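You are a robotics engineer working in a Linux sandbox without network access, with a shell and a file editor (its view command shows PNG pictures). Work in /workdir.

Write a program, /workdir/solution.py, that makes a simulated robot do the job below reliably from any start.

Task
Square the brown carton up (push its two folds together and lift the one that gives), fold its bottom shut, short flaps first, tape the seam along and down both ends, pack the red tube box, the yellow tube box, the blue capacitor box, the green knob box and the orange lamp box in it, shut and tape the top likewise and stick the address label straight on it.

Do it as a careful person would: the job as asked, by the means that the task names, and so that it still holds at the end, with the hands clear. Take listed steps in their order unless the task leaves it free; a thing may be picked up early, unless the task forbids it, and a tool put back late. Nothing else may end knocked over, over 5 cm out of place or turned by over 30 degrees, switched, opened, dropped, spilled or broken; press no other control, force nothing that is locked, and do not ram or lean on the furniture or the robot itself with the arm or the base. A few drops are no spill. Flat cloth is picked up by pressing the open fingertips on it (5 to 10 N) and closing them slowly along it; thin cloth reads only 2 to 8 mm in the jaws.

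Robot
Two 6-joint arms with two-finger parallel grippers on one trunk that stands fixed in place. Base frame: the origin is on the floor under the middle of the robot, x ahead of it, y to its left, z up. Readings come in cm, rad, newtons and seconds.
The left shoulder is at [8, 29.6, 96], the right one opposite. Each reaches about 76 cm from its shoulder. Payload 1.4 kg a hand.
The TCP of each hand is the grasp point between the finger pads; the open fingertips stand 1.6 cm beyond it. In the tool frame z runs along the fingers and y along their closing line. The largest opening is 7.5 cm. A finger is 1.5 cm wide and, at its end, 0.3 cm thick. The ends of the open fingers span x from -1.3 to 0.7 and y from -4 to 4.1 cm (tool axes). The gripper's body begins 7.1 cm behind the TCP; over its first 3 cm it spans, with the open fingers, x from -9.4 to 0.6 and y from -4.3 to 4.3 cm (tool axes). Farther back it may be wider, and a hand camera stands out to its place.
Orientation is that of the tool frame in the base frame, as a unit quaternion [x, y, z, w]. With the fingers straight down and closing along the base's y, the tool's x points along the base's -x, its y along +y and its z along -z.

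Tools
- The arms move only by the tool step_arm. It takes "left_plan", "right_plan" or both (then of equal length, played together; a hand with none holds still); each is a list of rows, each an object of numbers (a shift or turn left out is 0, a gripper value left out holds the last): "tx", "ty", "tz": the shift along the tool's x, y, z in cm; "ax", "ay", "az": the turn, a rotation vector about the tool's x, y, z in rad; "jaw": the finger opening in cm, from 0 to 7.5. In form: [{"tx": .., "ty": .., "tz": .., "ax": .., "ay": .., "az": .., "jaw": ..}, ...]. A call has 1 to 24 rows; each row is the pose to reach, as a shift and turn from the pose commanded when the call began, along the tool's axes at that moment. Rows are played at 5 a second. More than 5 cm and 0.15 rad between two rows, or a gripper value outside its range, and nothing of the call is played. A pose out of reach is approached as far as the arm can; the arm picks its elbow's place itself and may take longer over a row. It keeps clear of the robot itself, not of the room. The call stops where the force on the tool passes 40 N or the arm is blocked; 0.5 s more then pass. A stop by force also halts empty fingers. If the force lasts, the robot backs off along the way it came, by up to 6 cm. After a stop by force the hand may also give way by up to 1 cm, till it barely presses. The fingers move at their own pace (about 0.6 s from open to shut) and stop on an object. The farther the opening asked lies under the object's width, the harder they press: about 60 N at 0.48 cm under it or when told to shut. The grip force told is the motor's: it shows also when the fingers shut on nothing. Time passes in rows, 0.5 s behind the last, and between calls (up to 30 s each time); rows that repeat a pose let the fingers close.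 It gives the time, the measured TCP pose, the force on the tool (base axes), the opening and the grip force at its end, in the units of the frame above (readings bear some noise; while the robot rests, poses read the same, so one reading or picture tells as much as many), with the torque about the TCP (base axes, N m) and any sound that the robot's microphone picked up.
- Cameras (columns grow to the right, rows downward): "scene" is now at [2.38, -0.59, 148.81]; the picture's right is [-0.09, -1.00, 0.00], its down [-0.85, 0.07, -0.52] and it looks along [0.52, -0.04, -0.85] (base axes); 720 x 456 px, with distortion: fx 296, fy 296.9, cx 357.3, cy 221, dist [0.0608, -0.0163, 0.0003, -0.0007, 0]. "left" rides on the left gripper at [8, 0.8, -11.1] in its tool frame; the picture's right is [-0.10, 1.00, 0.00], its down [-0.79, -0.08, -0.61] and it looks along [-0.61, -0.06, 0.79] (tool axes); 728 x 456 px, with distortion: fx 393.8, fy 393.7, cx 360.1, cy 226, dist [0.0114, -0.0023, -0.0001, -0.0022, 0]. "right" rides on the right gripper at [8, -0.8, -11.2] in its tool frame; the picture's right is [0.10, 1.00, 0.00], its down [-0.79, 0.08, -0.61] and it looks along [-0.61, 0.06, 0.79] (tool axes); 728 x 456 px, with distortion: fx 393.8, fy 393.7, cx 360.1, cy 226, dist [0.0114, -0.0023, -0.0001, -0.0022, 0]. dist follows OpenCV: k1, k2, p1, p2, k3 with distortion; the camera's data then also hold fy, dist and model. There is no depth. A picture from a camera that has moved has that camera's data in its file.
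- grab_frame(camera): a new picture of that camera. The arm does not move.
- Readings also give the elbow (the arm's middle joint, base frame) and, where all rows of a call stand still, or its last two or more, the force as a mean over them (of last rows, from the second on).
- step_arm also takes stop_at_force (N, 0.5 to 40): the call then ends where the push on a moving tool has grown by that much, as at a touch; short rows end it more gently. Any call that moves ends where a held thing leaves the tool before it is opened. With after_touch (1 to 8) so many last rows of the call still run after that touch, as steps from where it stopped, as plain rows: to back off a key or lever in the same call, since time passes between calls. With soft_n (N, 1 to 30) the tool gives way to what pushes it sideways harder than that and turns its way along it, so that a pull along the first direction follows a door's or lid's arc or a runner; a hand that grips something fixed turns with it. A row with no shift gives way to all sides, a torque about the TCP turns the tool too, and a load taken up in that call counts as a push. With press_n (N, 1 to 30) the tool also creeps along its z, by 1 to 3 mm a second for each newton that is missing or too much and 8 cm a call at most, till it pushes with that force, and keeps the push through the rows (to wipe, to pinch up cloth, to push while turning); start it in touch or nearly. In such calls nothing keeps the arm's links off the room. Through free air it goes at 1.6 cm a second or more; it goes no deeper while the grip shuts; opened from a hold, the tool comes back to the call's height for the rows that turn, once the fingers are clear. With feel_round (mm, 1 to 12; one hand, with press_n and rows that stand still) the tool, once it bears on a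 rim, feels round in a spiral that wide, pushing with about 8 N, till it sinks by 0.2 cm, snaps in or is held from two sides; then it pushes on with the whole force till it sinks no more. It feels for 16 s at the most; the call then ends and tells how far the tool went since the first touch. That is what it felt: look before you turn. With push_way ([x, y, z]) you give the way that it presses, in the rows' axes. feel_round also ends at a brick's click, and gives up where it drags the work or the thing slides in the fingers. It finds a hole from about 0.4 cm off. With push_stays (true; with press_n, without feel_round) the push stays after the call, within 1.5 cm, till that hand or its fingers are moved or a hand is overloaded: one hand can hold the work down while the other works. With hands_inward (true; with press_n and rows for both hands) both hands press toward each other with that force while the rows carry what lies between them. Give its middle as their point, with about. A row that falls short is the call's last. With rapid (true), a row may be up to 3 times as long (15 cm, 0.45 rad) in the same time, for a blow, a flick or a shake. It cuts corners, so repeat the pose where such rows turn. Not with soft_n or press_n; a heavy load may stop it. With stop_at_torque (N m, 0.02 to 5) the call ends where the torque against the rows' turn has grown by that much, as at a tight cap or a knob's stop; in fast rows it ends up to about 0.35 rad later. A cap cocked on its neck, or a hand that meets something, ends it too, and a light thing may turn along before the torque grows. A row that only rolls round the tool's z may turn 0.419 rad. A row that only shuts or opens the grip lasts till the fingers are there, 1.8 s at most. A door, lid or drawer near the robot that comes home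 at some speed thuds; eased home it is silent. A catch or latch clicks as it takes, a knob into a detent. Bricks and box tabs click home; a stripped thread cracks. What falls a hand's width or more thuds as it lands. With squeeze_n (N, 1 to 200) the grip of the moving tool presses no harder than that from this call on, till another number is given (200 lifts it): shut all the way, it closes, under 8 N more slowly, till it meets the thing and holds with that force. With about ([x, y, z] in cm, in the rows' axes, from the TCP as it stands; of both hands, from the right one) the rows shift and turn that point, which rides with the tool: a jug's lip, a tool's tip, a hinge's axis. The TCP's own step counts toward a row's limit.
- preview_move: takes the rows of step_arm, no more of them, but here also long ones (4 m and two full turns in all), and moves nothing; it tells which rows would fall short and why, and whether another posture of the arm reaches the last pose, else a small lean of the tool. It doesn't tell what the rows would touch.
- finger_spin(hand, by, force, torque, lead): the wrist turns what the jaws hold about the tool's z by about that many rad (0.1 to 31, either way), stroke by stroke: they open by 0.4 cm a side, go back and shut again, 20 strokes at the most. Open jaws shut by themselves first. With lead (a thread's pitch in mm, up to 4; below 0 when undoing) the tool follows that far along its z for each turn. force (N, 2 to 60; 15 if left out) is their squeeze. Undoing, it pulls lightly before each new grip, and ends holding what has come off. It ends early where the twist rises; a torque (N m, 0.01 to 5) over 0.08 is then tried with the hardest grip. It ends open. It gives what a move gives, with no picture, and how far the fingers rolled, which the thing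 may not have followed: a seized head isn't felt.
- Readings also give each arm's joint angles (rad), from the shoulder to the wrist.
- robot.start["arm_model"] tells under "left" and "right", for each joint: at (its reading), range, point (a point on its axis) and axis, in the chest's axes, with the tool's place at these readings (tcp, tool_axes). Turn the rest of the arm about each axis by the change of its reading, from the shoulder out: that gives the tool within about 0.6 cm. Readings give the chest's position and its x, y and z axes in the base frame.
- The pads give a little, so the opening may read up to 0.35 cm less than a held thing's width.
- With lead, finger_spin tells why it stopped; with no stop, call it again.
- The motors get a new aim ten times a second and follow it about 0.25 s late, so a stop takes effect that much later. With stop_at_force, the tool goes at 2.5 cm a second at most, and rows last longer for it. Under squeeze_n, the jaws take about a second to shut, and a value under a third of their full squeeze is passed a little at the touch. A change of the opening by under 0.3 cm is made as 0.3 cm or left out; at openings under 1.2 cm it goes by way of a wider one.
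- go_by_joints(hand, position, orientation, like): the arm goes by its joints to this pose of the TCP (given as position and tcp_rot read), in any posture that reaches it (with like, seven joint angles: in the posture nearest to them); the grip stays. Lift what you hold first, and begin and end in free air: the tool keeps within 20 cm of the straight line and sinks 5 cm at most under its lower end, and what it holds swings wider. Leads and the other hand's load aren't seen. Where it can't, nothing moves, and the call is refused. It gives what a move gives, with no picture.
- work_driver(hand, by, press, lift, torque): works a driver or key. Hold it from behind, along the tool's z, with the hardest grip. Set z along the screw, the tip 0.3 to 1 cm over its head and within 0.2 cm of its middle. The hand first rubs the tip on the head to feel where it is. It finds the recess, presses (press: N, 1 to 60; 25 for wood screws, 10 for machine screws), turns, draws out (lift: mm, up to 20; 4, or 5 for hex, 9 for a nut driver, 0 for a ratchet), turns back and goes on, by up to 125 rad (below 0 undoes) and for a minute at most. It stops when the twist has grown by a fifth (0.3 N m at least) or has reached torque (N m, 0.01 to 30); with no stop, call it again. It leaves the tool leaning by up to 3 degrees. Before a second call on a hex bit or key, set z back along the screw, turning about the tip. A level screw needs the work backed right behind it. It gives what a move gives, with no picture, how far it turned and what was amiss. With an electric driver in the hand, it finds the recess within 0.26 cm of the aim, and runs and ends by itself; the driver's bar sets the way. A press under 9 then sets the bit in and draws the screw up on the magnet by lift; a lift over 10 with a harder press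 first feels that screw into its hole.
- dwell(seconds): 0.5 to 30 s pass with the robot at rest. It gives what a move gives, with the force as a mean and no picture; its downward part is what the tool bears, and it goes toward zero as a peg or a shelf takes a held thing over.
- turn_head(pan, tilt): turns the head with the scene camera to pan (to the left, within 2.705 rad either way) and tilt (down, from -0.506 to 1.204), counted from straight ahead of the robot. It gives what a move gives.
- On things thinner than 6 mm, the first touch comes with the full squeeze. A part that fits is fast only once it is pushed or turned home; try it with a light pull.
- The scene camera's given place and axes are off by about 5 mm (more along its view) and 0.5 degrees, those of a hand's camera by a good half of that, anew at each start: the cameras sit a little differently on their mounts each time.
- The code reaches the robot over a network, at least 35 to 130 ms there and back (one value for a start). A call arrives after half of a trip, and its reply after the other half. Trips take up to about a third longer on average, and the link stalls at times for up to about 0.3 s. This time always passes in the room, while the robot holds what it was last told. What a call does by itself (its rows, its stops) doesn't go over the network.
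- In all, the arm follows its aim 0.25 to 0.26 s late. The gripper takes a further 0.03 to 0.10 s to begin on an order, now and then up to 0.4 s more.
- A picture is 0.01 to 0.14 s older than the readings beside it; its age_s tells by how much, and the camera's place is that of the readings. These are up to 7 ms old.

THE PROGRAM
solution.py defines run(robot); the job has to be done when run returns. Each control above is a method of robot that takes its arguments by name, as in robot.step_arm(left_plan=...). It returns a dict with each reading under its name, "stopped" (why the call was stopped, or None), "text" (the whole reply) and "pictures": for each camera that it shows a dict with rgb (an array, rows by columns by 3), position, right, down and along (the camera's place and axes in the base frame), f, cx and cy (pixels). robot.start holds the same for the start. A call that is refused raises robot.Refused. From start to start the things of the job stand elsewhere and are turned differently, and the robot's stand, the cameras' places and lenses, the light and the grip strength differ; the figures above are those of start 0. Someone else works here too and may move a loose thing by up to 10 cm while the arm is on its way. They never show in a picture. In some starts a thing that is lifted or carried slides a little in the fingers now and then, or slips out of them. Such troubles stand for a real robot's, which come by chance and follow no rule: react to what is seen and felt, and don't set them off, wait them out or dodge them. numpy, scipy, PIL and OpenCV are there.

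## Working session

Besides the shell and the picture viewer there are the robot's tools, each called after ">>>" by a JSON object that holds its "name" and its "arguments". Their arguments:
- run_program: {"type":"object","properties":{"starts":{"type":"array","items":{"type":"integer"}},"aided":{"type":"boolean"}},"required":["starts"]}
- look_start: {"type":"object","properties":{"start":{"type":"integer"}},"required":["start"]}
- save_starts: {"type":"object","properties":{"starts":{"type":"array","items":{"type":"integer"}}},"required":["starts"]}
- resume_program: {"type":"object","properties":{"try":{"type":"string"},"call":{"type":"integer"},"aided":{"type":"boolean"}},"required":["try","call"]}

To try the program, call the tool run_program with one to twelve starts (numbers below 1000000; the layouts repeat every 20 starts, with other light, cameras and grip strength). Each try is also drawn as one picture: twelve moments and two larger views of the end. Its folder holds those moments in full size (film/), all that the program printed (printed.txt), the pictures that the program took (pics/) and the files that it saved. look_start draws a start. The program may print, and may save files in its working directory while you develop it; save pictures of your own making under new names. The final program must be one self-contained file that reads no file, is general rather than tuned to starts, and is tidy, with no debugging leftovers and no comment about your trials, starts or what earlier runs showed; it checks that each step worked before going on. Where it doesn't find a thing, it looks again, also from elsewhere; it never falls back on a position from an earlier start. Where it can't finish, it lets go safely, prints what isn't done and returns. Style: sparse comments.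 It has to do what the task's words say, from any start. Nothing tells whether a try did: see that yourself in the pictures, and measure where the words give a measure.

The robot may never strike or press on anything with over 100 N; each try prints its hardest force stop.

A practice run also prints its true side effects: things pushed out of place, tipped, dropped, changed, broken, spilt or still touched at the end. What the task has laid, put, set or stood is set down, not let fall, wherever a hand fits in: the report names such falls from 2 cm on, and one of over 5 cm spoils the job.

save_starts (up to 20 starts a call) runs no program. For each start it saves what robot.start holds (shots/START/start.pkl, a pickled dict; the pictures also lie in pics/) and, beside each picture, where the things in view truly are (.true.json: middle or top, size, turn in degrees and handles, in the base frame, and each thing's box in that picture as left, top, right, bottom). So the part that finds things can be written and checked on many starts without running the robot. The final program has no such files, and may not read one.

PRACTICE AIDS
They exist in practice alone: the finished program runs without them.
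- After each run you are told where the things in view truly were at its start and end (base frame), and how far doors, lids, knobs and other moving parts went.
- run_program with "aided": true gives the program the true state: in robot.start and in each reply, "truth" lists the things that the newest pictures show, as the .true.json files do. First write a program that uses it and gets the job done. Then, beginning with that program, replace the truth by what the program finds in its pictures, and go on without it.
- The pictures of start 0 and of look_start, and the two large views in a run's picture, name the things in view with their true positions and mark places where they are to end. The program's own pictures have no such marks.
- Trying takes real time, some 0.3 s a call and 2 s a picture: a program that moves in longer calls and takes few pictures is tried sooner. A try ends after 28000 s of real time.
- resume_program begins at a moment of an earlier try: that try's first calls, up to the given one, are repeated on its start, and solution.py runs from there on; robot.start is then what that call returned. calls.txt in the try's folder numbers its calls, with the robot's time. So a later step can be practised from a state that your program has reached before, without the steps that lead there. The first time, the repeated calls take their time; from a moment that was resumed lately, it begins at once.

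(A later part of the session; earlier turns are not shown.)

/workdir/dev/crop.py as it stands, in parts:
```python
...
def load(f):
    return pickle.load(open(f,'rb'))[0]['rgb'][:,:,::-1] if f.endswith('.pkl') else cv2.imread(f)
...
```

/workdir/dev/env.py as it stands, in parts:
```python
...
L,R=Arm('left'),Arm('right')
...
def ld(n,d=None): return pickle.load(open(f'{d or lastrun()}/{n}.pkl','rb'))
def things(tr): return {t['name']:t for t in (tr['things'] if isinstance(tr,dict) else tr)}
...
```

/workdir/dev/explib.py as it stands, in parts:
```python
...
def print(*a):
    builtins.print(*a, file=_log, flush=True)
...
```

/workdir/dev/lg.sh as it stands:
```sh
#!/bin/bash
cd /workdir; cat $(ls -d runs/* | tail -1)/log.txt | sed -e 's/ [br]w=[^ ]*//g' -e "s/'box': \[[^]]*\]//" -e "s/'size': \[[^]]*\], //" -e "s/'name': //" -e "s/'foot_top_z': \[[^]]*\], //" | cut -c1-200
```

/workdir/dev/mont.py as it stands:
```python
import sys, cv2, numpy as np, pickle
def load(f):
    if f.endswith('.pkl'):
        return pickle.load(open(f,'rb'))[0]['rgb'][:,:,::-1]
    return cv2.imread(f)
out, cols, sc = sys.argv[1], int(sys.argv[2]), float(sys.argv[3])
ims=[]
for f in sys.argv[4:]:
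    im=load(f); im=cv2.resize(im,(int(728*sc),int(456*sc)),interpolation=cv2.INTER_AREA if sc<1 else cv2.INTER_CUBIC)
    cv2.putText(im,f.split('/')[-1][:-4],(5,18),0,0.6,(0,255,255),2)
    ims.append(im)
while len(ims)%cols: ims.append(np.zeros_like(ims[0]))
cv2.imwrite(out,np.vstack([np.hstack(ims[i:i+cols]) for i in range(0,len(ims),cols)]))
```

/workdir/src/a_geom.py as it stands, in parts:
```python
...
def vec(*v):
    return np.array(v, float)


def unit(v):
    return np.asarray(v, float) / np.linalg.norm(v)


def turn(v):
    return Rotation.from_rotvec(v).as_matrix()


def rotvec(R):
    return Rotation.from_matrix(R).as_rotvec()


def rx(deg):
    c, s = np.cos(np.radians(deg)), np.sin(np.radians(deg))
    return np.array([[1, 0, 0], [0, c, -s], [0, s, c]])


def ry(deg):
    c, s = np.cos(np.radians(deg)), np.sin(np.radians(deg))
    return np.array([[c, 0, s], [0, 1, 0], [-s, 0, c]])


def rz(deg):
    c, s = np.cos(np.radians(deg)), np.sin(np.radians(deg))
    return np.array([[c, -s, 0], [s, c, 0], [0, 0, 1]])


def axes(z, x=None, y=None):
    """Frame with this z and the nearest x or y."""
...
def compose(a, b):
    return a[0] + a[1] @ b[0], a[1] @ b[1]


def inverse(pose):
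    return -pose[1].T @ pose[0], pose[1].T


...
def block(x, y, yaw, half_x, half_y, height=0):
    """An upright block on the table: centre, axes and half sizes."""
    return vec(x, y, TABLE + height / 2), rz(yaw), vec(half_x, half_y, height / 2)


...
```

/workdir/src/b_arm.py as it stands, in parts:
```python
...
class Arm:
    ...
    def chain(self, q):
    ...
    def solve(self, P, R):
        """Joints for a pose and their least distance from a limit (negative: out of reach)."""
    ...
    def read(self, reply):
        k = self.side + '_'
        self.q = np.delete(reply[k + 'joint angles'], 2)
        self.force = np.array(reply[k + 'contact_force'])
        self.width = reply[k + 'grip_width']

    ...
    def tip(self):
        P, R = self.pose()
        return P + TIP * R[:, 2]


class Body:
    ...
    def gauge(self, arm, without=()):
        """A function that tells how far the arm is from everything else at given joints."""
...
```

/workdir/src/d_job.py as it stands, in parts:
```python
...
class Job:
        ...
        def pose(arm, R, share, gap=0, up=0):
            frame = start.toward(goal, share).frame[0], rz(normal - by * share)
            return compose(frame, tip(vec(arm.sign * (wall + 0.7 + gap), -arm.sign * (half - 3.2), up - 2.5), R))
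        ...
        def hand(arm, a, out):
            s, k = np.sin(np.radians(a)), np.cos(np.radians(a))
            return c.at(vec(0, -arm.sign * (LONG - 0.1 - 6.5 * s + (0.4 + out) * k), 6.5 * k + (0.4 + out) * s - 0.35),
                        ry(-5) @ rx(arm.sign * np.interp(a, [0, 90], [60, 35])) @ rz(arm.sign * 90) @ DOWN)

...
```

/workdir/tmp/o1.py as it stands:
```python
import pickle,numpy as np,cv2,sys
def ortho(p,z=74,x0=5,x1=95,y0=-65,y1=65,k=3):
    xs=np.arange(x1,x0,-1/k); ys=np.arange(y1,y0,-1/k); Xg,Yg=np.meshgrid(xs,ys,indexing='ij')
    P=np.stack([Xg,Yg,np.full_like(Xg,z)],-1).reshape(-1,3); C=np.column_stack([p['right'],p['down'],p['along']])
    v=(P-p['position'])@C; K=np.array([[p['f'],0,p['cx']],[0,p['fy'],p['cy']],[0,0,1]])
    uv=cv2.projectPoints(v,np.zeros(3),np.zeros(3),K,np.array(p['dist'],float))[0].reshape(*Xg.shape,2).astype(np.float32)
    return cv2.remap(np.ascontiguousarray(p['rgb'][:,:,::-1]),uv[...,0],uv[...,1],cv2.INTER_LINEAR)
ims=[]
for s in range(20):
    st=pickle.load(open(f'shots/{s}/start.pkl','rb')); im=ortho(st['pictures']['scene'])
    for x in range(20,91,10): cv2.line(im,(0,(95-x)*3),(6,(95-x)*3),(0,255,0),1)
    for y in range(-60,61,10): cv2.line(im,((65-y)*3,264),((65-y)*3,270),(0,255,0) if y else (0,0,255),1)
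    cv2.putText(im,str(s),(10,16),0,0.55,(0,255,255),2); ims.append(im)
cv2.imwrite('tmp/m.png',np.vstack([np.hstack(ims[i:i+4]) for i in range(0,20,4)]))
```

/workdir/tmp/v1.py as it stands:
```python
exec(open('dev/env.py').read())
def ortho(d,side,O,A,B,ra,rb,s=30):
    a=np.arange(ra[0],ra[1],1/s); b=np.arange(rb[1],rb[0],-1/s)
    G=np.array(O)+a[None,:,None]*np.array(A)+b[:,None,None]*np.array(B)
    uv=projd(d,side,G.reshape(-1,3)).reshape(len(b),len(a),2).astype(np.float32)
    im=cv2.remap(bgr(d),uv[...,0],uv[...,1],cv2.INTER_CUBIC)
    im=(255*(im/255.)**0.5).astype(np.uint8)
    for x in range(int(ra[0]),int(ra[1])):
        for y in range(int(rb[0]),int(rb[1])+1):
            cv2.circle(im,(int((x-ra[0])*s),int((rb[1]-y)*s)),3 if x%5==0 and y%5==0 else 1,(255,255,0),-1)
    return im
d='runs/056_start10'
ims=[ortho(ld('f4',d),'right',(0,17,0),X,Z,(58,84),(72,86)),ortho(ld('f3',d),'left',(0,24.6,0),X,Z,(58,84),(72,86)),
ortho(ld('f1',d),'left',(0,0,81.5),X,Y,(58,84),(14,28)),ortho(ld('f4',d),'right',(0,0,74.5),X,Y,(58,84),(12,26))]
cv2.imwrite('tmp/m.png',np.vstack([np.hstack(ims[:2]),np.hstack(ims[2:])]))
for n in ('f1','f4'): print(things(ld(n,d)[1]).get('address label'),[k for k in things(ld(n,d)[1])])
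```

>>> {"name": "resume_program", "arguments": {"try": "057_start10", "call": 611, "aided": true}}

```text
start 10: the program ran to its end; ended at 1373 s after 54 calls; force stops 0; side effects: blue capacitor box was let fall 2 cm into its place; picture: runs/058_start10/film.png
truly, at the start (base frame, cm): brown carton middle [49.0, -0.7, 74.2], turned -90.0 degrees; red tube box middle [36.5, 17.1, 76.0], turned -71.0 degrees; brown carton inside top [44.5, -0.7, 82.8], turned -90.0 degrees; yellow tube box middle [49.8, 18.7, 76.0], turned -156.0 degrees; blue capacitor box middle [56.7, 34.2, 75.5], turned 75.0 degrees; green knob box middle [59.4, 24.4, 75.6], turned -100.0 degrees; orange lamp box middle [38.5, -36.7, 75.5], turned -170.0 degrees; address label middle [68.5, 20.8, 81.5], turned -90.0 degrees; brown carton back bottom flap middle [39.6, -17.7, 75.2], turned to 0.0 degrees (shut 90.0, open 0.0); brown carton front bottom flap middle [39.6, -0.7, 74.2], turned to 0.0 degrees (shut 90.0, open 0.0); brown carton left bottom flap middle [40.0, 2.8, 74.9], turned to 0.0 degrees (shut 90.0, open 0.0); brown carton back wall middle [49.0, -17.7, 75.2], turned to 178.0 degrees (shut 90.0, open 0.0); brown carton left wall middle [49.0, 2.8, 74.9], turned to 2.0 degrees (shut 90.0, open 0.0); brown carton back top flap middle [58.4, -17.7, 75.2], turned to 0.0 degrees (shut 90.0, open 0.0); brown carton left top flap middle [58.0, 2.8, 74.9], turned to 0.0 degrees (shut 90.0, open 0.0); brown carton front top flap middle [58.4, -0.7, 74.2], turned to 0.0 degrees (shut 90.0, open 0.0)
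truly, at the end (base frame, cm): brown carton middle [28.6, 2.0, 79.2], turned 104.0 degrees; red tube box middle [40.7, 36.9, 76.0], turned -86.0 degrees; green knob box middle [62.4, 24.6, 75.6], turned -75.0 degrees; address label middle [33.1, 2.8, 84.5], turned -165.0 degrees; red tape gun middle [50.4, -46.1, 76.9], turned 65.0 degrees; brown carton right wall middle [34.0, 16.2, 79.2], turned to 88.1 degrees (shut 90.0, open 0.0); brown carton right top flap middle [35.1, 12.0, 83.9], turned to 90.0 degrees (shut 90.0, open 0.0); brown carton left wall middle [39.9, -7.5, 79.2], turned to 88.1 degrees (shut 90.0, open 0.0); brown carton back top flap middle [41.1, 5.7, 84.3], turned to 90.2 degrees (shut 90.0, open 0.0); brown carton left top flap middle [38.7, -3.3, 83.9], turned to 90.0 degrees (shut 90.0, open 0.0); brown carton front top flap middle [32.8, 3.0, 84.3], turned to 90.2 degrees (shut 90.0, open 0.0); brown carton back wall middle [45.3, 6.7, 79.2], turned to 91.9 degrees (shut 90.0, open 0.0); roll of packing paper middle [74.0, 38.8, 89.0], turned -90.0 degrees
truly, parts that move: brown carton back bottom flap turns from 90 (shut) to 0 (open) degrees: 0 at the start, 0 to 0 on the way, 0 at the end; brown carton front bottom flap turns from 90 (shut) to 0 (open) degrees: 0 at the start, 0 to 0 on the way, 0 at the end; brown carton left bottom flap turns from 90 (shut) to 0 (open) degrees: 0 at the start, 0 to 0 on the way, 0 at the end; brown carton back wall turns from 90 (shut) to 0 (open) degrees: 178 at the start, 91.9 to 178 on the way, 91.9 at the end; brown carton left wall turns from 90 (shut) to 0 (open) degrees: 2 at the start, 2 to 88.1 on the way, 88.1 at the end; brown carton back top flap turns from 90 (shut) to 0 (open) degrees: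 0 at the start, 0 to 90.2 on the way, 90.2 at the end; brown carton left top flap turns from 90 (shut) to 0 (open) degrees: 0 at the start, 0 to 90 on the way, 90 at the end; brown carton front top flap turns from 90 (shut) to 0 (open) degrees: 0 at the start, 0 to 90.3 on the way, 90.2 at the end
```

```bash
cd /workdir; bash dev/lg.sh; d=$(ls -d runs/* | tail -1); python3 dev/mont.py tmp/m.png 3 0.7 $d/l[0-9].pkl $d/card.pkl
```

```text
l0 (array([-3.48, -1.04,  8.15]), -164.0, 39, [89.3, 95.9])
l1 (array([-2.47, -0.83,  3.95]), -162.0, 40, [85.0, 91.8])
l2 (array([-3.23, -0.91,  2.75]), -163.0, 31, [84.5, 89.9])
l3 (array([-3.19, -0.09,  0.85]), -163.0, 0, [84.4, 86.1])
#635  L tip [33.1 -1.5 85.1] err [-0.1  0.1 -0.2] [ 0.  0. -0.] f [-1. -3.  5.] w 0.04
#639  R tip [35.4 -8.9 84.6] err [-0.2  0.5 -0.1] [1. 2. 0.] f [ 1. -2. 12.] w 0.00
l4 (array([-3.16,  0.01,  0.85]), -163.0, 0, [84.4, 86.1])
l5 (array([-2.92,  0.46,  1.15]), -163.0, 0, [84.4, 86.8])
l6 (array([-2.93,  0.77,  0.05]), -163.0, 0, [84.4, 84.6])
#646  L tip [32.   2.2 86.3] err [ 0.  -0.1  0.3] [-0. -0. -0.] f [ 2. -4. -3.] w 1.52
l7 (array([-2.93,  0.77,  0.05]), -163.0, 0, [84.4, 84.6])
#649  R tip [34.  -0.9 84.7] err [ 1.4 -1.1  0.1] [-2. -1. -3.] f [-2. -8. 10.] w 0.00
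l8 (array([-2.12,  7.85,  0.05]), -165.0, 0, [84.4, 84.6])
    CARTON ([28.6, 2.0, 79.2], 104.0, 90) btf=90 ftf=90 ltf=90 lw=88 rtf=90
SNAP label call 665
```

View /workdir/tmp/m.png

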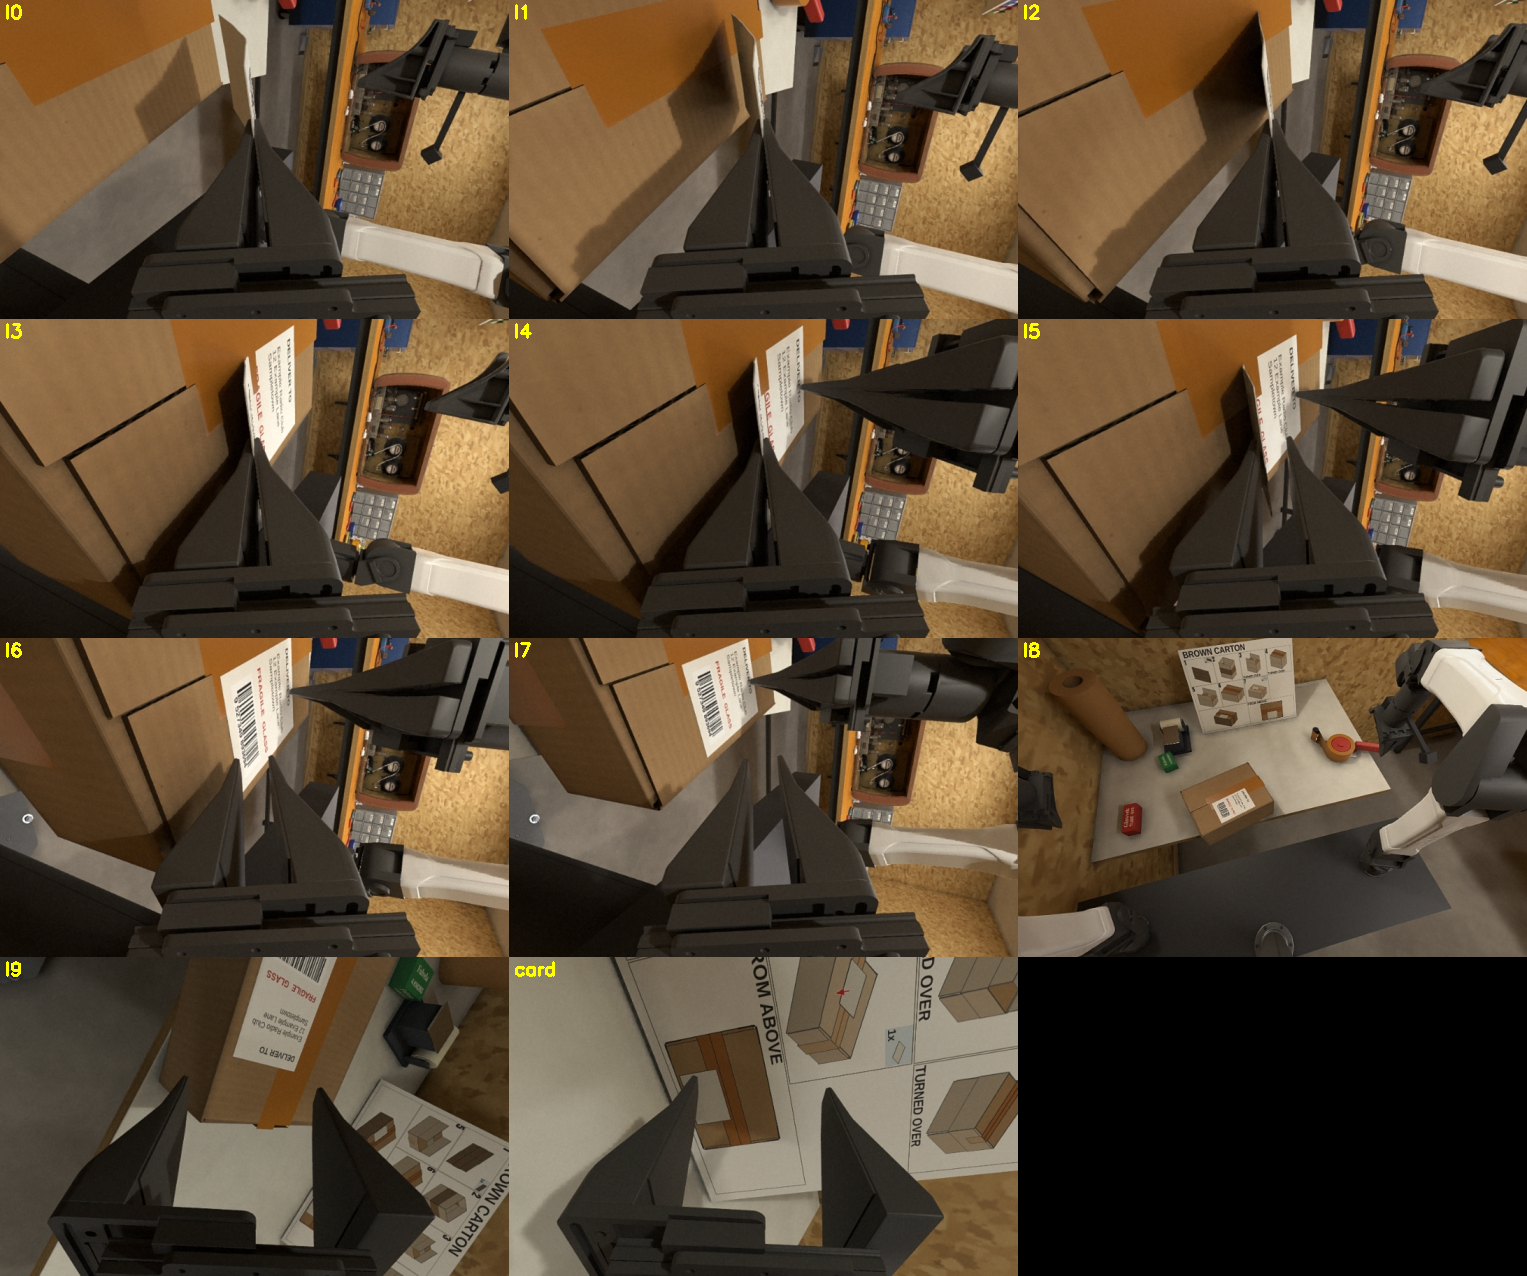

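```bash
cd /workdir; cat > tmp/v2.py <<'E'
exec(open('dev/env.py').read())
src=open('tmp/v1.py').read(); exec(src[src.index('def ortho'):src.index("d='runs")].replace("for x in range(int(ra[0]),int(ra[1])):","for x in []:"))
d='runs/058_start10'
U=unit(vec(15.7,0,26))
ims=[ortho(ld('card',d),'right',(75,0,74),-Y,U,(-2,42),(0,30),20),ortho(ld('l6','runs/057_start10'),'left',(75,0,74),-Y,U,(-2,42),(0,30),20)]
ims+=[ortho(ld('card',d),'right',(75,0,74),-Y,U,(18,40),(0,15),40),ortho(ld('f2','runs/056_start10'),'left',(75,0,74),-Y,U,(0,22),(0,15),40)]
cv2.imwrite('tmp/m.png',np.vstack([np.hstack(ims[:2]),np.hstack(ims[2:])]))
print(things(ld('card',d)[1]).get('leaflet'))
E
python3 tmp/v2.py
```

```text
{'name': 'leaflet', 'centre': [84.4, -11.2, 87.3], 'size': [42.0, 19.3, 26.5], 'yaw': -90.0, 'tilt': 0, 'foot_top_z': [74.0, 100.5]}
```

View /workdir/tmp/m.png

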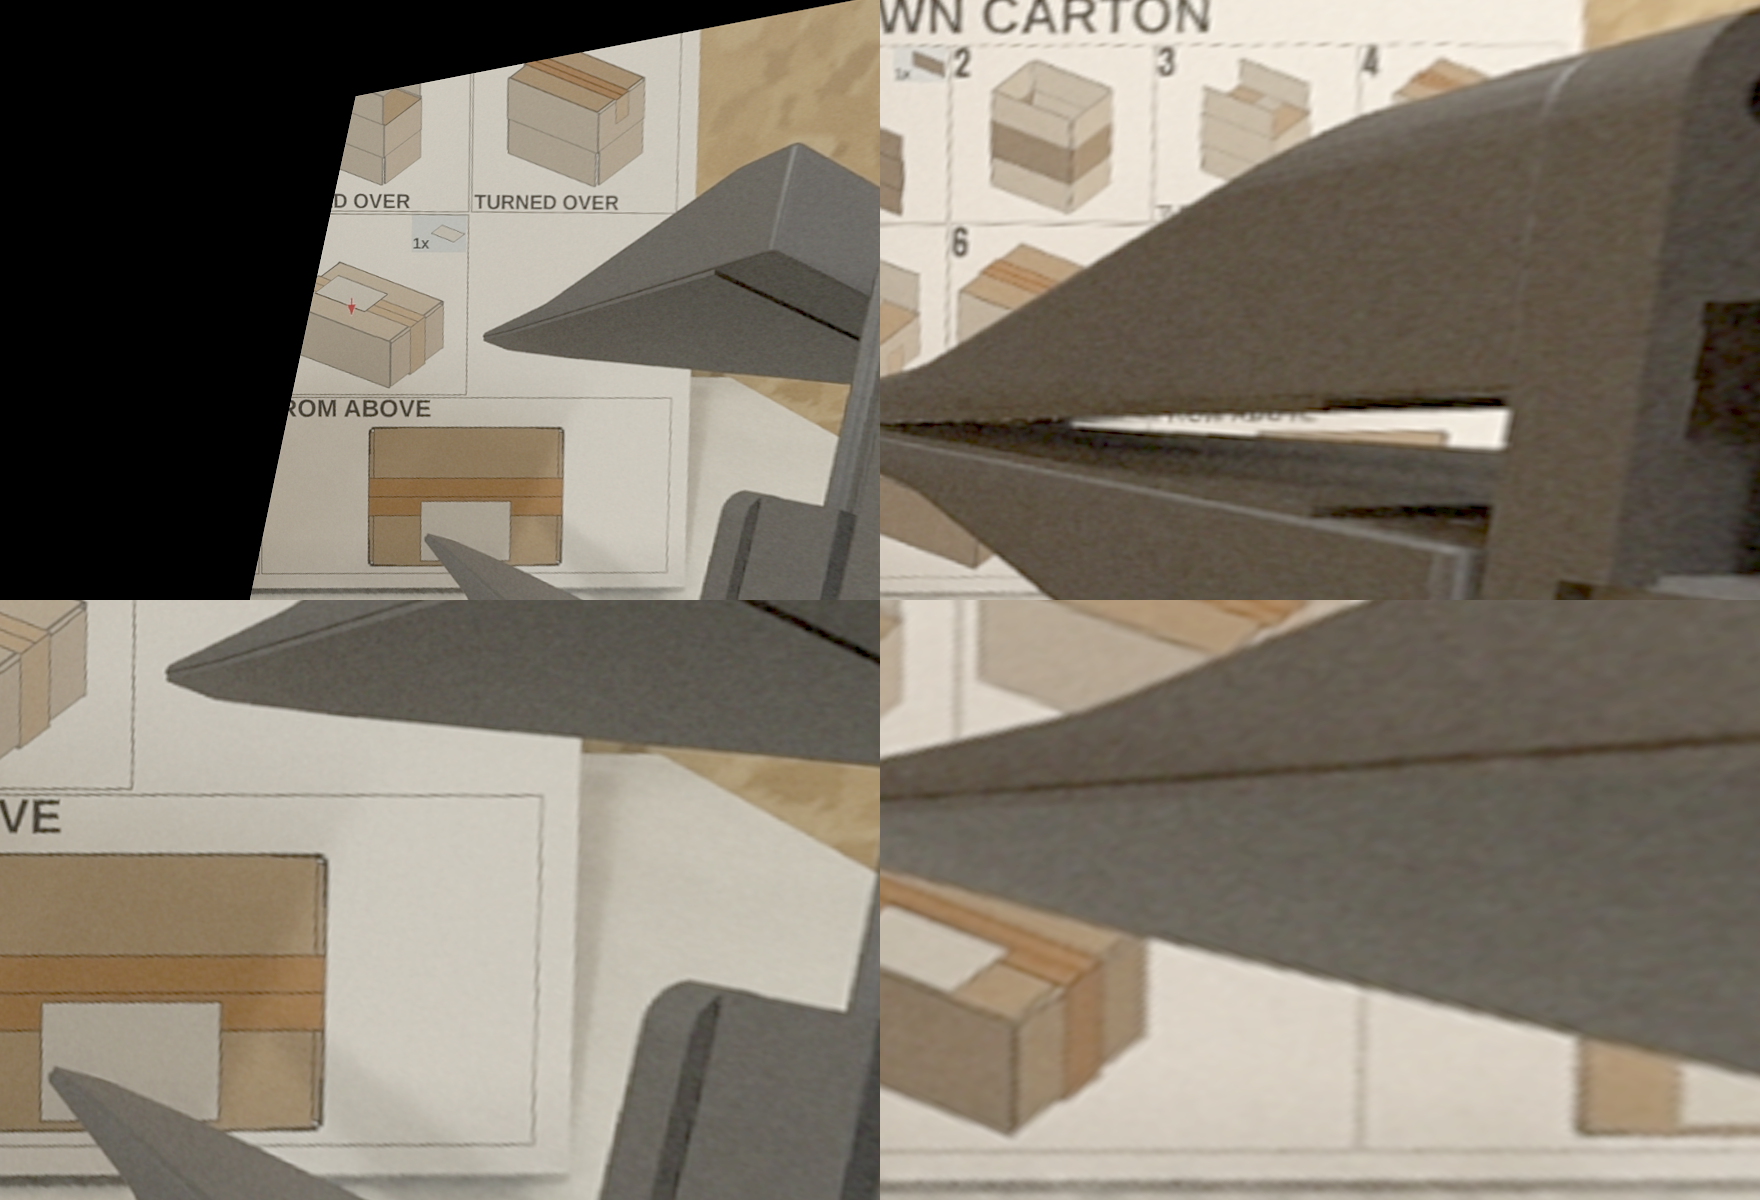

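```bash
cd /workdir
cat > tmp/v3.py <<'E'
import json,glob,numpy as np
for s in range(20):
    T={}
    for f in sorted(glob.glob(f'shots/{s}/pics/*.true.json')):
        t=json.load(open(f)); t=t['things'] if isinstance(t,dict) else t
        for x in t: T[x['name']]=x
    def g(n,o=90):
        x=T.get(n); 
        return '%3.0f %3.0f %4.0f'%(x['centre'][0],x['centre'][1],(x['yaw']+o+180)%360-180) if x else '      -     '
    print('%2d'%s,'|'.join([g('brown carton'),g('address label'),g('leaflet'),g('roll of packing paper')[:7],g('red tape gun',0),*[g(n)[:7] for n in ('red tube box','yellow tube box','blue capacitor box','green knob box','orange lamp box')]]))
E
python3 tmp/v3.py; python3 tmp/o1.py
```

```text
 0  47  -2   24| 66  23  -23|      -     |      -| 53 -43   10| 39  18| 38  37| 66   4| 52  29| 33 -35
 1  41  -7  -11| 62  17    9|      -     |      -|      -     | 28  10| 43  30| 51  20| 40  21| 27 -43
 2  46  -7    9| 75  12   11|      -     |      -|      -     | 45  11| 41  20| 57  12| 54  27| 42 -46
 3  41   5    0| 66  26  -18|      -     |      -| 53 -38   10| 44  26| 55  23| 40  39| 55  40| 41 -28
 4  42   0   10| 65  18   31|      -     |      -| 43 -43   10| 39  40| 28  20| 43  20| 49  37| 28 -39
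 5  42  -6  -11| 62  17   15|      -     |      -|      -     | 45  12| 35  29| 64   3| 48  18| 40 -39
 6  46   1  -15| 69  23    4|      -     |      -|      -     | 36  19| 47  37| 48  22| 30  32| 36 -36
 7  40  -6   86| 62  16   -5|      -     |      -|      -     | 52  20| 40  21| 51  13| 36  36| 40 -28
 8  28  -5   -6| 52  18   -8|      -     |      -|      -     | 19  22| 40  16| 47  -2| 40  27| 22 -46
 9  44  -1    9| 70  19   -8|      -     |      -| 53 -43   10| 39  36| 37  23| 59  16| 51  35| 41 -37
10  49  -1    0| 68  21    0|      -     |      -|      -     | 36  17| 50  19| 57  34| 59  24| 38 -37
11  44   4    1| 69  28   -2|      -     |      -|      -     | 45  25| 38  39| 49  35| 60  26| 44 -36
12  44  -6    0| 64  16    0|      -     |      -| 48 -48   10| 31  22| 40  27| 48  13| 53  30| 34 -42
13  38  -3    6| 60  25  -25|      -     |      -|      -     | 30  18| 36  31| 31  39| 48  19| 28 -37
14  44  -6    0| 64  16    0|      -     |      -|      -     | 33  13| 34  23| 55  12| 49  30| 34 -42
15  32  -6   -6| 53  14   14|      -     |      -|      -     | 29  12| 24  24| 51  -7| 42  20| 26 -47
16  39   9    0| 58  31    0|      -     |      -|      -     | 26  29| 36  44| 49  29| 26  42| 28 -27
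17  48  -6   -6| 67  15   12|      -     |      -|      -     | 44  17| 41  26| 68   2| 57  22| 40 -40
18  49   2    0| 68  21    0|      -     |      -|      -     | 34  21| 45  30| 69   3| 44  22| 38 -37
19  51   1  -16| 68  30    1|      -     |      -| 53 -38   10| 41  24| 43  34| 54  24| 56  37| 39 -36
```

View /workdir/tmp/m.png

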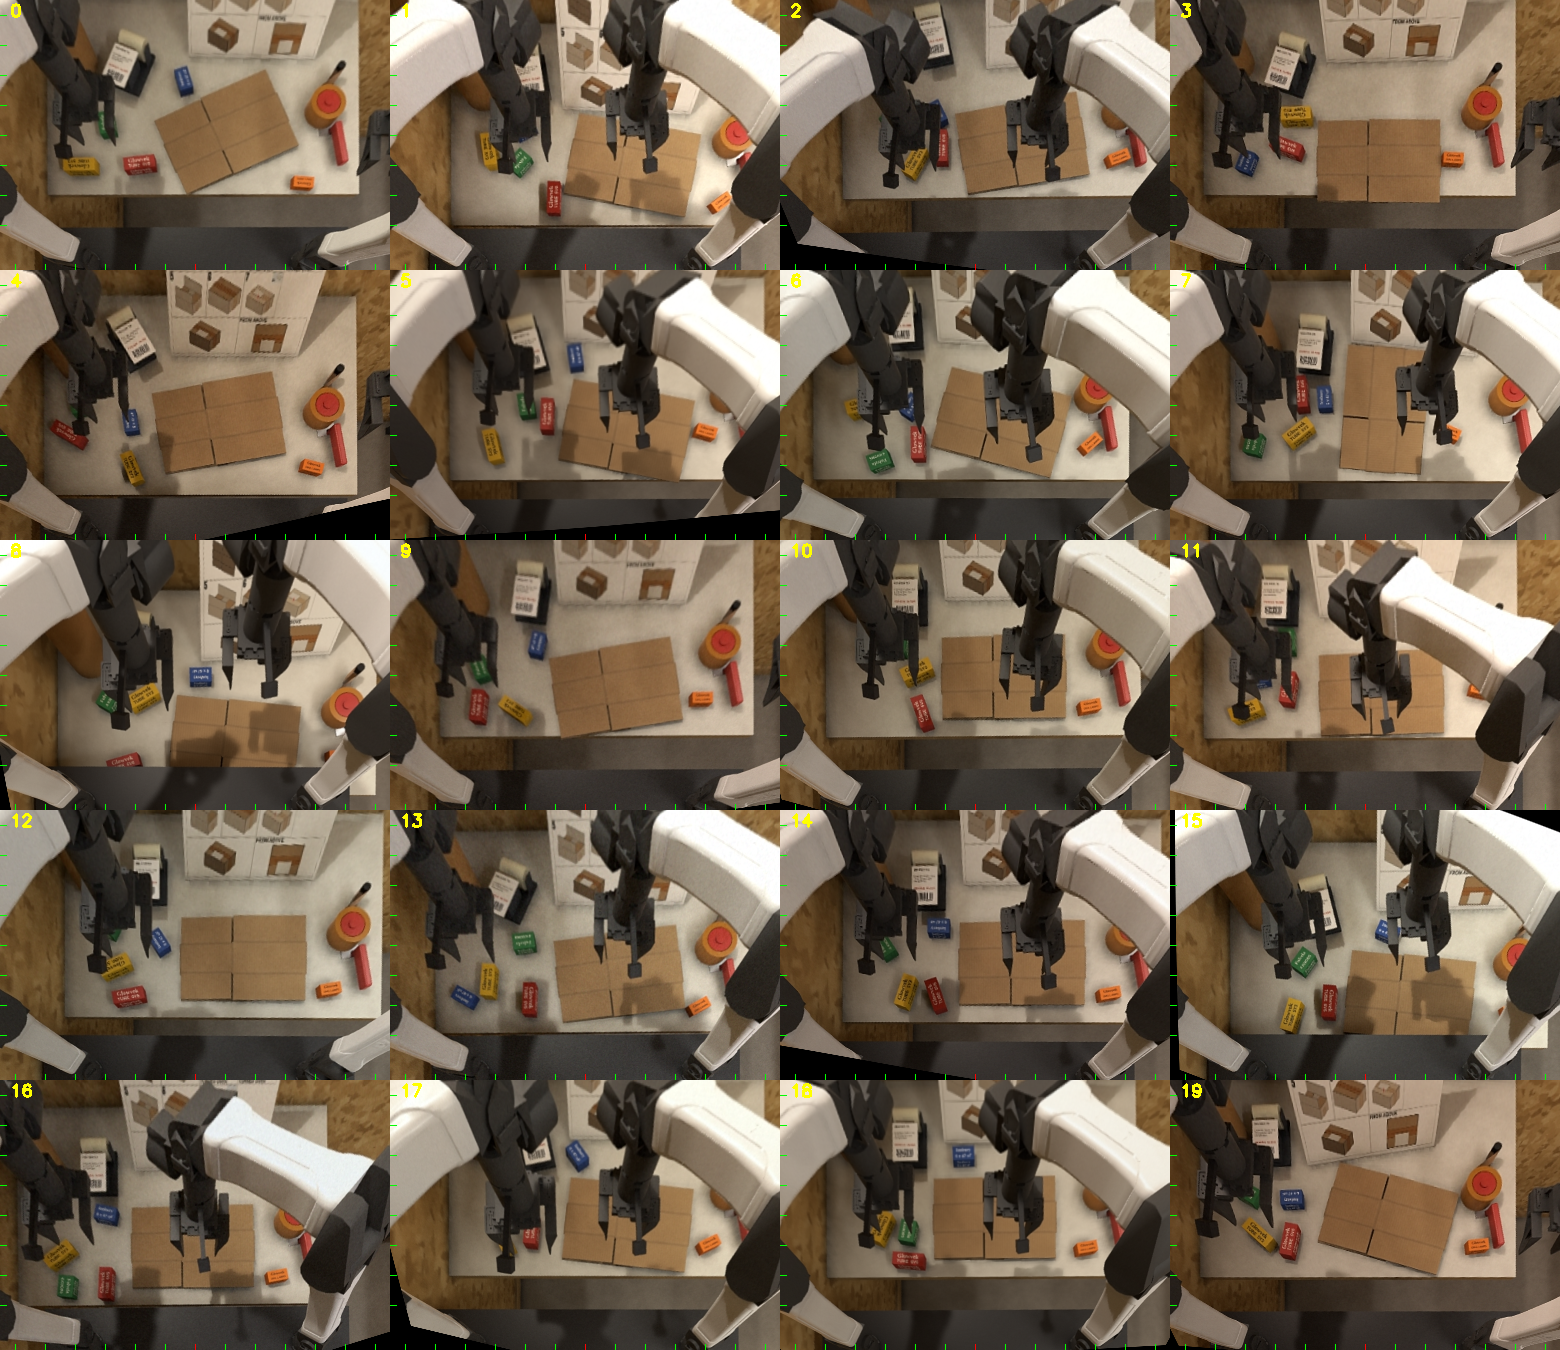

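```bash
cd /workdir; cat tmp/t3.py | head -60; python3 - <<'E'
exec(open('dev/env.py').read())
for s in range(20):
    st=pickle.load(open(f'shots/{s}/start.pkl','rb')); p=st['pictures']
    print(s,np.round(st['left_position']),np.round(st['right_position']),np.round(np.delete(st['left_joint angles'],2),1),st['chest position'],st['head pan, tilt'],round(p['scene']['f']),round(p['left']['f']),p['scene']['rgb'].shape[:2],p['left']['rgb'].shape[:2])
for side,A in (('left',L),('right',R)):
  for s in (0,5):
    st=pickle.load(open(f'shots/{s}/start.pkl','rb')); p=st['pictures'][side]
    P,Q=A.chain(np.delete(st[side+'_joint angles'],2))[:2]
    print(side,Q.T@(p['position']-P),Q.T@np.column_stack([p['right'],p['down'],p['along']]).round(3)[:,2])
print(p.keys())
E
```

```text
exec(open('dev/env.py').read())
out=pickle.load(open('dev/cal.pkl','rb'))
def gt(A,q):
    P,Q,pts,axs=A.chain(q)
    coms=[(1,(pts[1]+pts[2])/2,1.4),(2,(pts[2]+pts[3])/2,1.0),(3,(pts[3]+pts[4])/2,.45),(4,pts[5],.35),(5,P-11*Q[:,2]-2*Q[:,0],.75)]
    t=np.zeros(6)
    for k,c,m in coms:
        for i in range(k+1): t[i]+=np.dot(np.cross(c-pts[i],[0,0,-9.81*m]),axs[i])/100
    return t
for A in (R,L):
    D=[(i,o) for i,st in enumerate((10,30,50)) for o in out[st] if o[0]==A.side and o[6]>25 and o[7]<1.6]
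    Ws=[np.linalg.cholesky(np.linalg.inv(o[8]*16+np.diag([.01]*3+[1e-5]*3))).T for i,o in D]
    G=[gt(A,o[2]) for i,o in D]
    F=[A.chain(o[2]) for i,o in D]
    J=[np.vstack([np.cross(f[3],f[0]-f[2]).T,f[3].T]) for f in F]
    for mode in ('','w','wg'):
      def res(w,raw=False):
        r=[];rr=[]
        for (i,o),W,g,j in zip(D,Ws,G,J):
            dq=w[:6]+('g' in mode)*np.radians([0,.07,.07,.45,.45,.45])*g
            tw=j@dq; Q=o[4]
            if 'w' in mode: tw[:3]+=w[6:9]
            m=w[9+6*i:15+6*i]
            pred=np.r_[tw[:3]+np.cross(tw[3:],o[10]-o[3])+Q@m[:3],tw[3:]+Q@m[3:]]
            e=o[5]-pred; r.append(W@e); rr.append(np.r_[e[:3]+np.cross(e[3:],o[3]-o[10]),np.degrees(e[3:])])
        if raw: return np.array(rr)
        return np.r_[np.concatenate(r),w*np.r_[[1/.01]*3,[1/.05]*3,[1/2]*3,([1/.2]*3+[1/.004]*3)*3]]
      r=least_squares(res,np.zeros(27),loss='soft_l1'); w=r.x
      print(A.side,mode.ljust(3),'cost %.0f'%r.cost,np.median(np.abs(res(w,True)),0),'off',np.degrees(w[:6]),'w',w[6:9])
      if mode=='wg': print(w[9:].reshape(3,6)*[1,1,1,57,57,57])
0 [35. 24. 96.] [ 28. -44.  95.] [0.2 0.3 1.6 1.3 1.6 0.2] [0.01, -0.01, 96.02] [-0.086, 1.023] 296 394 (456, 720) (456, 728)
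1 [31. 13. 96.] [ 31. -11.  96.] [0.5 0.3 1.6 1.3 1.6 0.5] [0.0, 0.0, 96.03] [-0.145, 1.082] 283 394 (456, 720) (456, 728)
2 [30. 14. 96.] [ 31. -13.  96.] [0.5 0.2 1.7 1.2 1.6 0.5] [-0.0, 0.01, 95.99] [-0.12, 0.962] 355 394 (456, 720) (456, 728)
3 [31. 24. 98.] [ 30. -40.  95.] [0.2 0.1 1.7 1.3 1.6 0.2] [-0.01, -0.0, 96.0] [0.096, 1.0] 301 394 (456, 720) (456, 728)
4 [34. 20. 96.] [ 29. -42.  98.] [0.3 0.2 1.6 1.3 1.6 0.3] [-0.0, 0.0, 96.0] [0.204, 0.897] 294 394 (456, 720) (456, 728)
5 [36. 17. 96.] [ 32. -10.  96.] [0.4 0.4 1.5 1.3 1.6 0.4] [0.0, -0.01, 96.0] [0.075, 0.813] 278 394 (456, 720) (456, 728)
6 [29. 17. 98.] [ 26.  -7. 100.] [0.4 0.1 1.7 1.3 1.6 0.4] [-0.0, -0.01, 96.0] [0.016, 1.004] 286 394 (456, 720) (456, 728)
7 [34. 21. 96.] [ 31. -13.  96.] [0.3 0.2 1.7 1.2 1.6 0.3] [-0.0, -0.0, 95.99] [0.023, 1.042] 312 394 (456, 720) (456, 728)
8 [ 25.   9. 102.] [ 31. -12. 100.] [0.7 0.2 1.5 1.5 1.6 0.7] [0.01, -0.0, 95.99] [-0.199, 1.159] 351 394 (456, 720) (456, 728)
9 [35. 26. 96.] [ 28. -43. 100.] [0.1 0.3 1.6 1.3 1.6 0.1] [-0.01, -0.0, 95.97] [0.131, 0.963] 288 394 (456, 720) (456, 728)
10 [35. 18. 96.] [ 31. -11.  96.] [0.3 0.3 1.5 1.3 1.6 0.3] [-0.0, -0.01, 96.0] [-0.248, 1.087] 315 394 (456, 720) (456, 728)
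11 [32. 22. 96.] [27. -2. 96.] [0.2 0.2 1.7 1.2 1.6 0.2] [-0.01, 0.02, 95.99] [-0.014, 1.002] 305 394 (456, 720) (456, 728)
12 [ 30.  15. 102.] [ 34. -50.  96.] [0.5 0.2 1.5 1.5 1.6 0.5] [0.0, -0.01, 96.01] [-0.113, 1.049] 281 394 (456, 720) (456, 728)
13 [31. 25. 98.] [32. -9. 96.] [0.2 0.1 1.7 1.3 1.6 0.2] [-0.01, -0.01, 96.02] [0.113, 1.073] 326 394 (456, 720) (456, 728)
14 [35. 19. 96.] [ 31. -12.  96.] [0.3 0.3 1.6 1.3 1.6 0.3] [0.0, 0.0, 96.0] [-0.157, 0.897] 301 394 (456, 720) (456, 728)
15 [30. 14. 96.] [ 31. -11.  96.] [0.5 0.2 1.7 1.2 1.6 0.5] [0.0, 0.0, 96.0] [-0.346, 1.187] 340 394 (456, 720) (456, 728)
16 [ 28.  28. 100.] [27.  0. 96.] [ 0.1 -0.   1.8  1.4  1.6  0.1] [0.01, 0.01, 96.0] [0.288, 1.082] 311 394 (456, 720) (456, 728)
17 [ 25.  10. 102.] [ 32. -10.  96.] [0.7 0.1 1.5 1.5 1.6 0.7] [0.01, -0.0, 96.01] [-0.213, 1.035] 355 394 (456, 720) (456, 728)
18 [34. 20. 96.] [32. -8. 96.] [0.3 0.3 1.6 1.3 1.6 0.3] [0.01, -0.0, 96.01] [0.035, 0.969] 340 394 (456, 720) (456, 728)
19 [ 32.  23. 102.] [ 29. -42.  95.] [0.2 0.2 1.5 1.5 1.6 0.2] [-0.0, -0.01, 96.01] [-0.061, 0.99] 339 394 (456, 720) (456, 728)
left [  8.07   0.68 -11.23] [-0.61 -0.06  0.79]
left [  8.03   0.91 -11.23] [-0.61 -0.06  0.79]
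right [  8.05  -0.76 -11.25] [-0.61  0.06  0.79]
right [  7.99  -0.76 -11.25] [-0.61  0.06  0.79]
dict_keys(['position', 'right', 'down', 'along', 'f', 'cx', 'cy', 'fy', 'dist', 'model', 'age_s', 'rgb'])
```

```bash
cd /workdir; python3 - <<'E'
exec(open('dev/env.py').read())
np.set_printoptions(precision=3)
for side,A in (('left',L),('right',R)):
  D=[];E=[]
  for s in range(20):
    st=pickle.load(open(f'shots/{s}/start.pkl','rb')); p=st['pictures'][side]
    q=np.delete(st[side+'_joint angles'],2); P,Q=A.chain(q)[:2]
    T=np.array(st[side+'_position']),Rotation.from_quat(st[side+'_tcp_rot']).as_matrix()
    C=np.column_stack([p['right'],p['down'],p['along']])
    D.append(np.r_[Q.T@(p['position']-P),np.degrees(rotvec(Q.T@C))]); E.append(np.r_[T[1].T@(p['position']-T[0]),np.degrees(rotvec(T[1].T@C))])
  print(side,'joints',np.mean(D,0),np.std(D,0)); print(side,'tcp   ',np.mean(E,0),np.std(E,0))
print(q,st['right_position'],st['right_tcp_rot'],p['position'],p['right'])
# along a run
import glob
for side,A in (('left',L),('right',R)):
  D=[]
  for f in glob.glob('runs/05[5-8]_start10/*.pkl'):
    if 'snap' in f: continue
    p,_,arms=pickle.load(open(f,'rb'))
    P,Q=A.chain(arms[side][0])[:2]; C=np.column_stack([p['right'],p['down'],p['along']])
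    d=Q.T@(p['position']-P)
    if np.linalg.norm(d-vec(8,0,-11))<2: D.append(np.r_[d,np.degrees(rotvec(Q.T@C))])
  print(side,len(D),np.mean(D,0),np.std(D,0))
E
```

```text
left joints [  8.025   0.76  -11.215 -28.446 -31.393  91.795] [0.081 0.078 0.022 0.084 0.085 0.075]
left tcp    [  8.034   0.768 -11.185 -28.454 -31.358  91.777] [0.081 0.071 0.018 0.09  0.077 0.082]
right joints [  8.012  -0.789 -11.264 -30.55  -27.7    81.127] [0.026 0.022 0.019 0.063 0.074 0.076]
right tcp    [  8.008  -0.784 -11.237 -30.588 -27.724  81.123] [0.023 0.025 0.016 0.089 0.052 0.081]
[-0.393  0.12   1.805  1.232  1.585 -0.382] [29.09, -41.61, 95.39] [0.006, 1.0, -0.004, -0.01] [ 21.3  -42.22 106.77] [-0.086  0.996 -0.006]
left 23 [  7.974   0.822 -11.137 -28.374 -31.317  91.772] [0.071 0.083 0.043 0.164 0.12  0.133]
right 12 [  8.02   -0.792 -11.254 -30.495 -27.646  81.075] [0.044 0.028 0.038 0.112 0.077 0.097]
```

```bash
cd /workdir; cat > tmp/d1.py <<'E'
exec(open('dev/env.py').read())
rng=np.random.default_rng(1)
st=pickle.load(open('shots/0/start.pkl','rb'))
def cam(p): return np.array(p['position']),np.column_stack([p['right'],p['down'],p['along']])
M={A.side:compose(inverse(A.chain(np.delete(st[A.side+'_joint angles'],2))[:2]),cam(st['pictures'][A.side])) for A in (L,R)}
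S=vec(2.4,0,148.8),axes(vec(np.cos(.98),0,-np.sin(.98)),x=-Y)
U=unit(vec(15.7,0,26))
pts=np.array([vec(68,10,74)-Y*rng.uniform(0,42)+U*rng.uniform(0,30) for _ in range(40)]+[vec(rng.uniform(58,68),rng.uniform(17,25),81.5) for _ in range(6)]+[vec(rng.uniform(30,55),rng.uniform(15,40),78) for _ in range(4)])
def place(v,w):
    A,q=v
    if A is None: return compose(S,(w[30:33],turn(w[33:36])))
    k=15*(A is R); A.offset,A.bias=w[k:k+6],w[k+6:k+9]
    return compose(compose(A.pose(q),M[A.side]),(w[k+9:k+12],turn(w[k+12:k+15])))
sig=np.r_[np.tile(np.r_[np.radians([.4,.4,.4,3,3,3]),[.8]*3,[.25]*3,[.005]*3],2),[.5]*3,[.009]*3]
def jac(v):
    def f(w,dp=np.zeros(3),e=np.zeros(6)):
        c,C=compose(place(v,w),(e[:3],turn(e[3:]))); u=(pts+dp-c)@C; return u[:,:2]/u[:,2:],u
    u0,u=f(np.zeros(36)); vis=(u[:,2]>5)&(abs(u0[:,0])<.85)&(u0[:,1]>-.55)&(u0[:,1]<(.2 if v[0] else .6))
    Jw=np.stack([(f(1e-5*e)[0]-u0)/1e-5 for e in np.eye(36)],-1)
    Jp=np.stack([(f(np.zeros(36),1e-5*e)[0]-u0)/1e-5 for e in np.eye(3)],-1)
    Je=np.stack([(f(np.zeros(36),e=1e-5*e)[0]-u0)/1e-5 for e in np.eye(6)],-1).reshape(-1,6)
    n=len(pts); J=np.zeros((n,2,36+3*n)); J[:,:,:36]=Jw
    for i in range(n): J[i,:,36+3*i:39+3*i]=Jp[i]
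    m=np.repeat(vis,2); J=J.reshape(2*n,-1)[m]; Je=Je[m]*np.r_[[.05]*3,[.002]*3]*(v[0] is not None)
    C=np.eye(m.sum())*(.0015)**2+Je@Je.T
    return J.T@np.linalg.solve(C,J),vis.sum()
class Mock: start=st
b=Body(Mock()); b.room={'far':block(98,0,0,50,80,32),'low':block(50,0,0,50,80,15),'wall':block(0,93,0,100,50,90),'mast':b.room['mast'],'mid':block(0,-45,0,100,50,90)}
b.right.goal=vec(-1,0,1,1,1.5,0); b.left.width=0; g=b.gauge(b.left)
C=[]
while len(C)<260:
    p=vec(rng.uniform(12,45),rng.uniform(5,42),rng.uniform(92,135)); at=vec(72,-5,82)+rng.normal(size=3)*[0,8,5]
    Q=axes(at-p,y=Z*-1); Q=Q@ry(0)@rx(-8)@rz(rng.uniform(-100,100))
    L.offset,L.bias=np.zeros(6),np.zeros(3)
    q,room=L.solve(*compose((p,Q),inverse(M['left'])))
    if room>.2 and g(q)>1: C.append(q.round(2))
info=[]
for q in C:
    (a,n),(c,m)=jac((L,q)),jac((R,q)); info.append((a+c,min(n,m)))
H0=jac((None,None))[0]+np.diag(np.r_[sig**-2,np.full(3*len(pts),1e-4)])
work=[(A,A.solve(*tip(vec(x,y*-A.sign,z),A.hand(*h)))[0]) for A in (L,R) for x,y,z,h in ((40,30,77,(0,10,0)),(55,30,77,(0,25,60)),(40,12,85,(90,78,-90)),(40,0,90,(85,60,-90)),(40,14,80,(90,45,90)),(45,40,77,(0,0,-70))) for A.offset,A.bias in [(np.zeros(6),np.zeros(3))]]
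def err(w):
    out=[]; c,Cs=place((None,None),w)
    for A,q in work:
        place((A,q),w); P,Q=A.pose(q); u=(P-c)@Cs; out+=[*(u[:2]/u[2]*70),*(rotvec(Cs.T@Q@(S[1].T@A.chain(q)[1]).T)*8)]
    return np.array(out)
e0=err(np.zeros(36)); E=np.stack([(err(1e-5*e)-e0)/1e-5 for e in np.eye(36)],-1)
def cost(H):
    V=np.einsum('ij,jk,ik->i',E,np.linalg.inv(H)[:36,:36],E).reshape(-1,5); return np.sqrt(V[:,:2].mean()),np.sqrt(V[:,2:].mean())
ok=[i for i in range(len(C)) if info[i][1]>=36]; print(len(ok))
sel=[]
for n in range(6):
    sel.append(None)
    for rep in range(2):
      for k in list(range(len(sel)))[::-1]:
        H=H0+sum(info[i][0] for j,i in enumerate(sel) if j!=k and i is not None)
        sel[k]=min(ok,key=lambda i:np.hypot(*cost(H+info[i][0])))
    print(n+1,np.round(cost(H0+sum(info[i][0] for i in sel)),3))
    if n>=3:
      for i in sel: print('   ',C[i].tolist(),info[i][1],place((L,C[i]),np.zeros(36))[0].round())
E
time python3 tmp/d1.py
```

```text
56
1 [0.45 0.11]
2 [0.23 0.05]
3 [0.18 0.04]
4 [0.15 0.04]
    [-0.05, 0.26, 1.39, 1.02, 0.67, 1.64] 36 [ 41.  20. 125.]
    [0.15, -0.38, 2.71, -0.28, 1.71, -1.86] 36 [ 34.  38. 107.]
    [0.73, -0.15, 1.56, 1.25, 2.34, -1.25] 38 [ 29.  26. 128.]
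    [-0.52, -0.74, 2.21, 1.26, 0.27, 1.28] 41 [ 13.  24. 125.]
5 [0.14 0.04]
    [-0.05, 0.26, 1.39, 1.02, 0.67, 1.64] 36 [ 41.  20. 125.]
    [0.15, -0.38, 2.71, -0.28, 1.71, -1.86] 36 [ 34.  38. 107.]
    [0.73, -0.15, 1.56, 1.25, 2.34, -1.25] 38 [ 29.  26. 128.]
    [-0.52, -0.74, 2.21, 1.26, 0.27, 1.28] 41 [ 13.  24. 125.]
    [-0.14, 0.36, 1.23, 1.2, 0.45, 1.72] 36 [ 44.  25. 128.]
6 [0.14 0.04]
    [-0.05, 0.26, 1.39, 1.02, 0.67, 1.64] 36 [ 41.  20. 125.]
    [0.15, -0.38, 2.71, -0.28, 1.71, -1.86] 36 [ 34.  38. 107.]
    [0.73, -0.15, 1.56, 1.25, 2.34, -1.25] 38 [ 29.  26. 128.]
    [-0.53, -0.8, 2.18, 1.31, 0.38, 1.59] 43 [ 15.  24. 127.]
    [-0.14, 0.36, 1.23, 1.2, 0.45, 1.72] 36 [ 44.  25. 128.]
    [-0.38, -0.57, 2.45, 0.78, 0.35, 1.18] 36 [ 16.  24. 115.]
real	0m5.346s
user	0m9.079s
sys	0m0.506s
```

```bash
cd /workdir; ls runs/058_start10/film; python3 dev/mont.py tmp/m.png 2 0.9 $(ls runs/058_start10/film/*.png | tail -2)
```

```text
00_1245s.png
01_1245s.png
02_1274s.png
03_1274s.png
04_1274s.png
05_1345s.png
06_1345s.png
07_1352s.png
08_1352s.png
09_1352s.png
10_1373s.png
11_1373s.png
```

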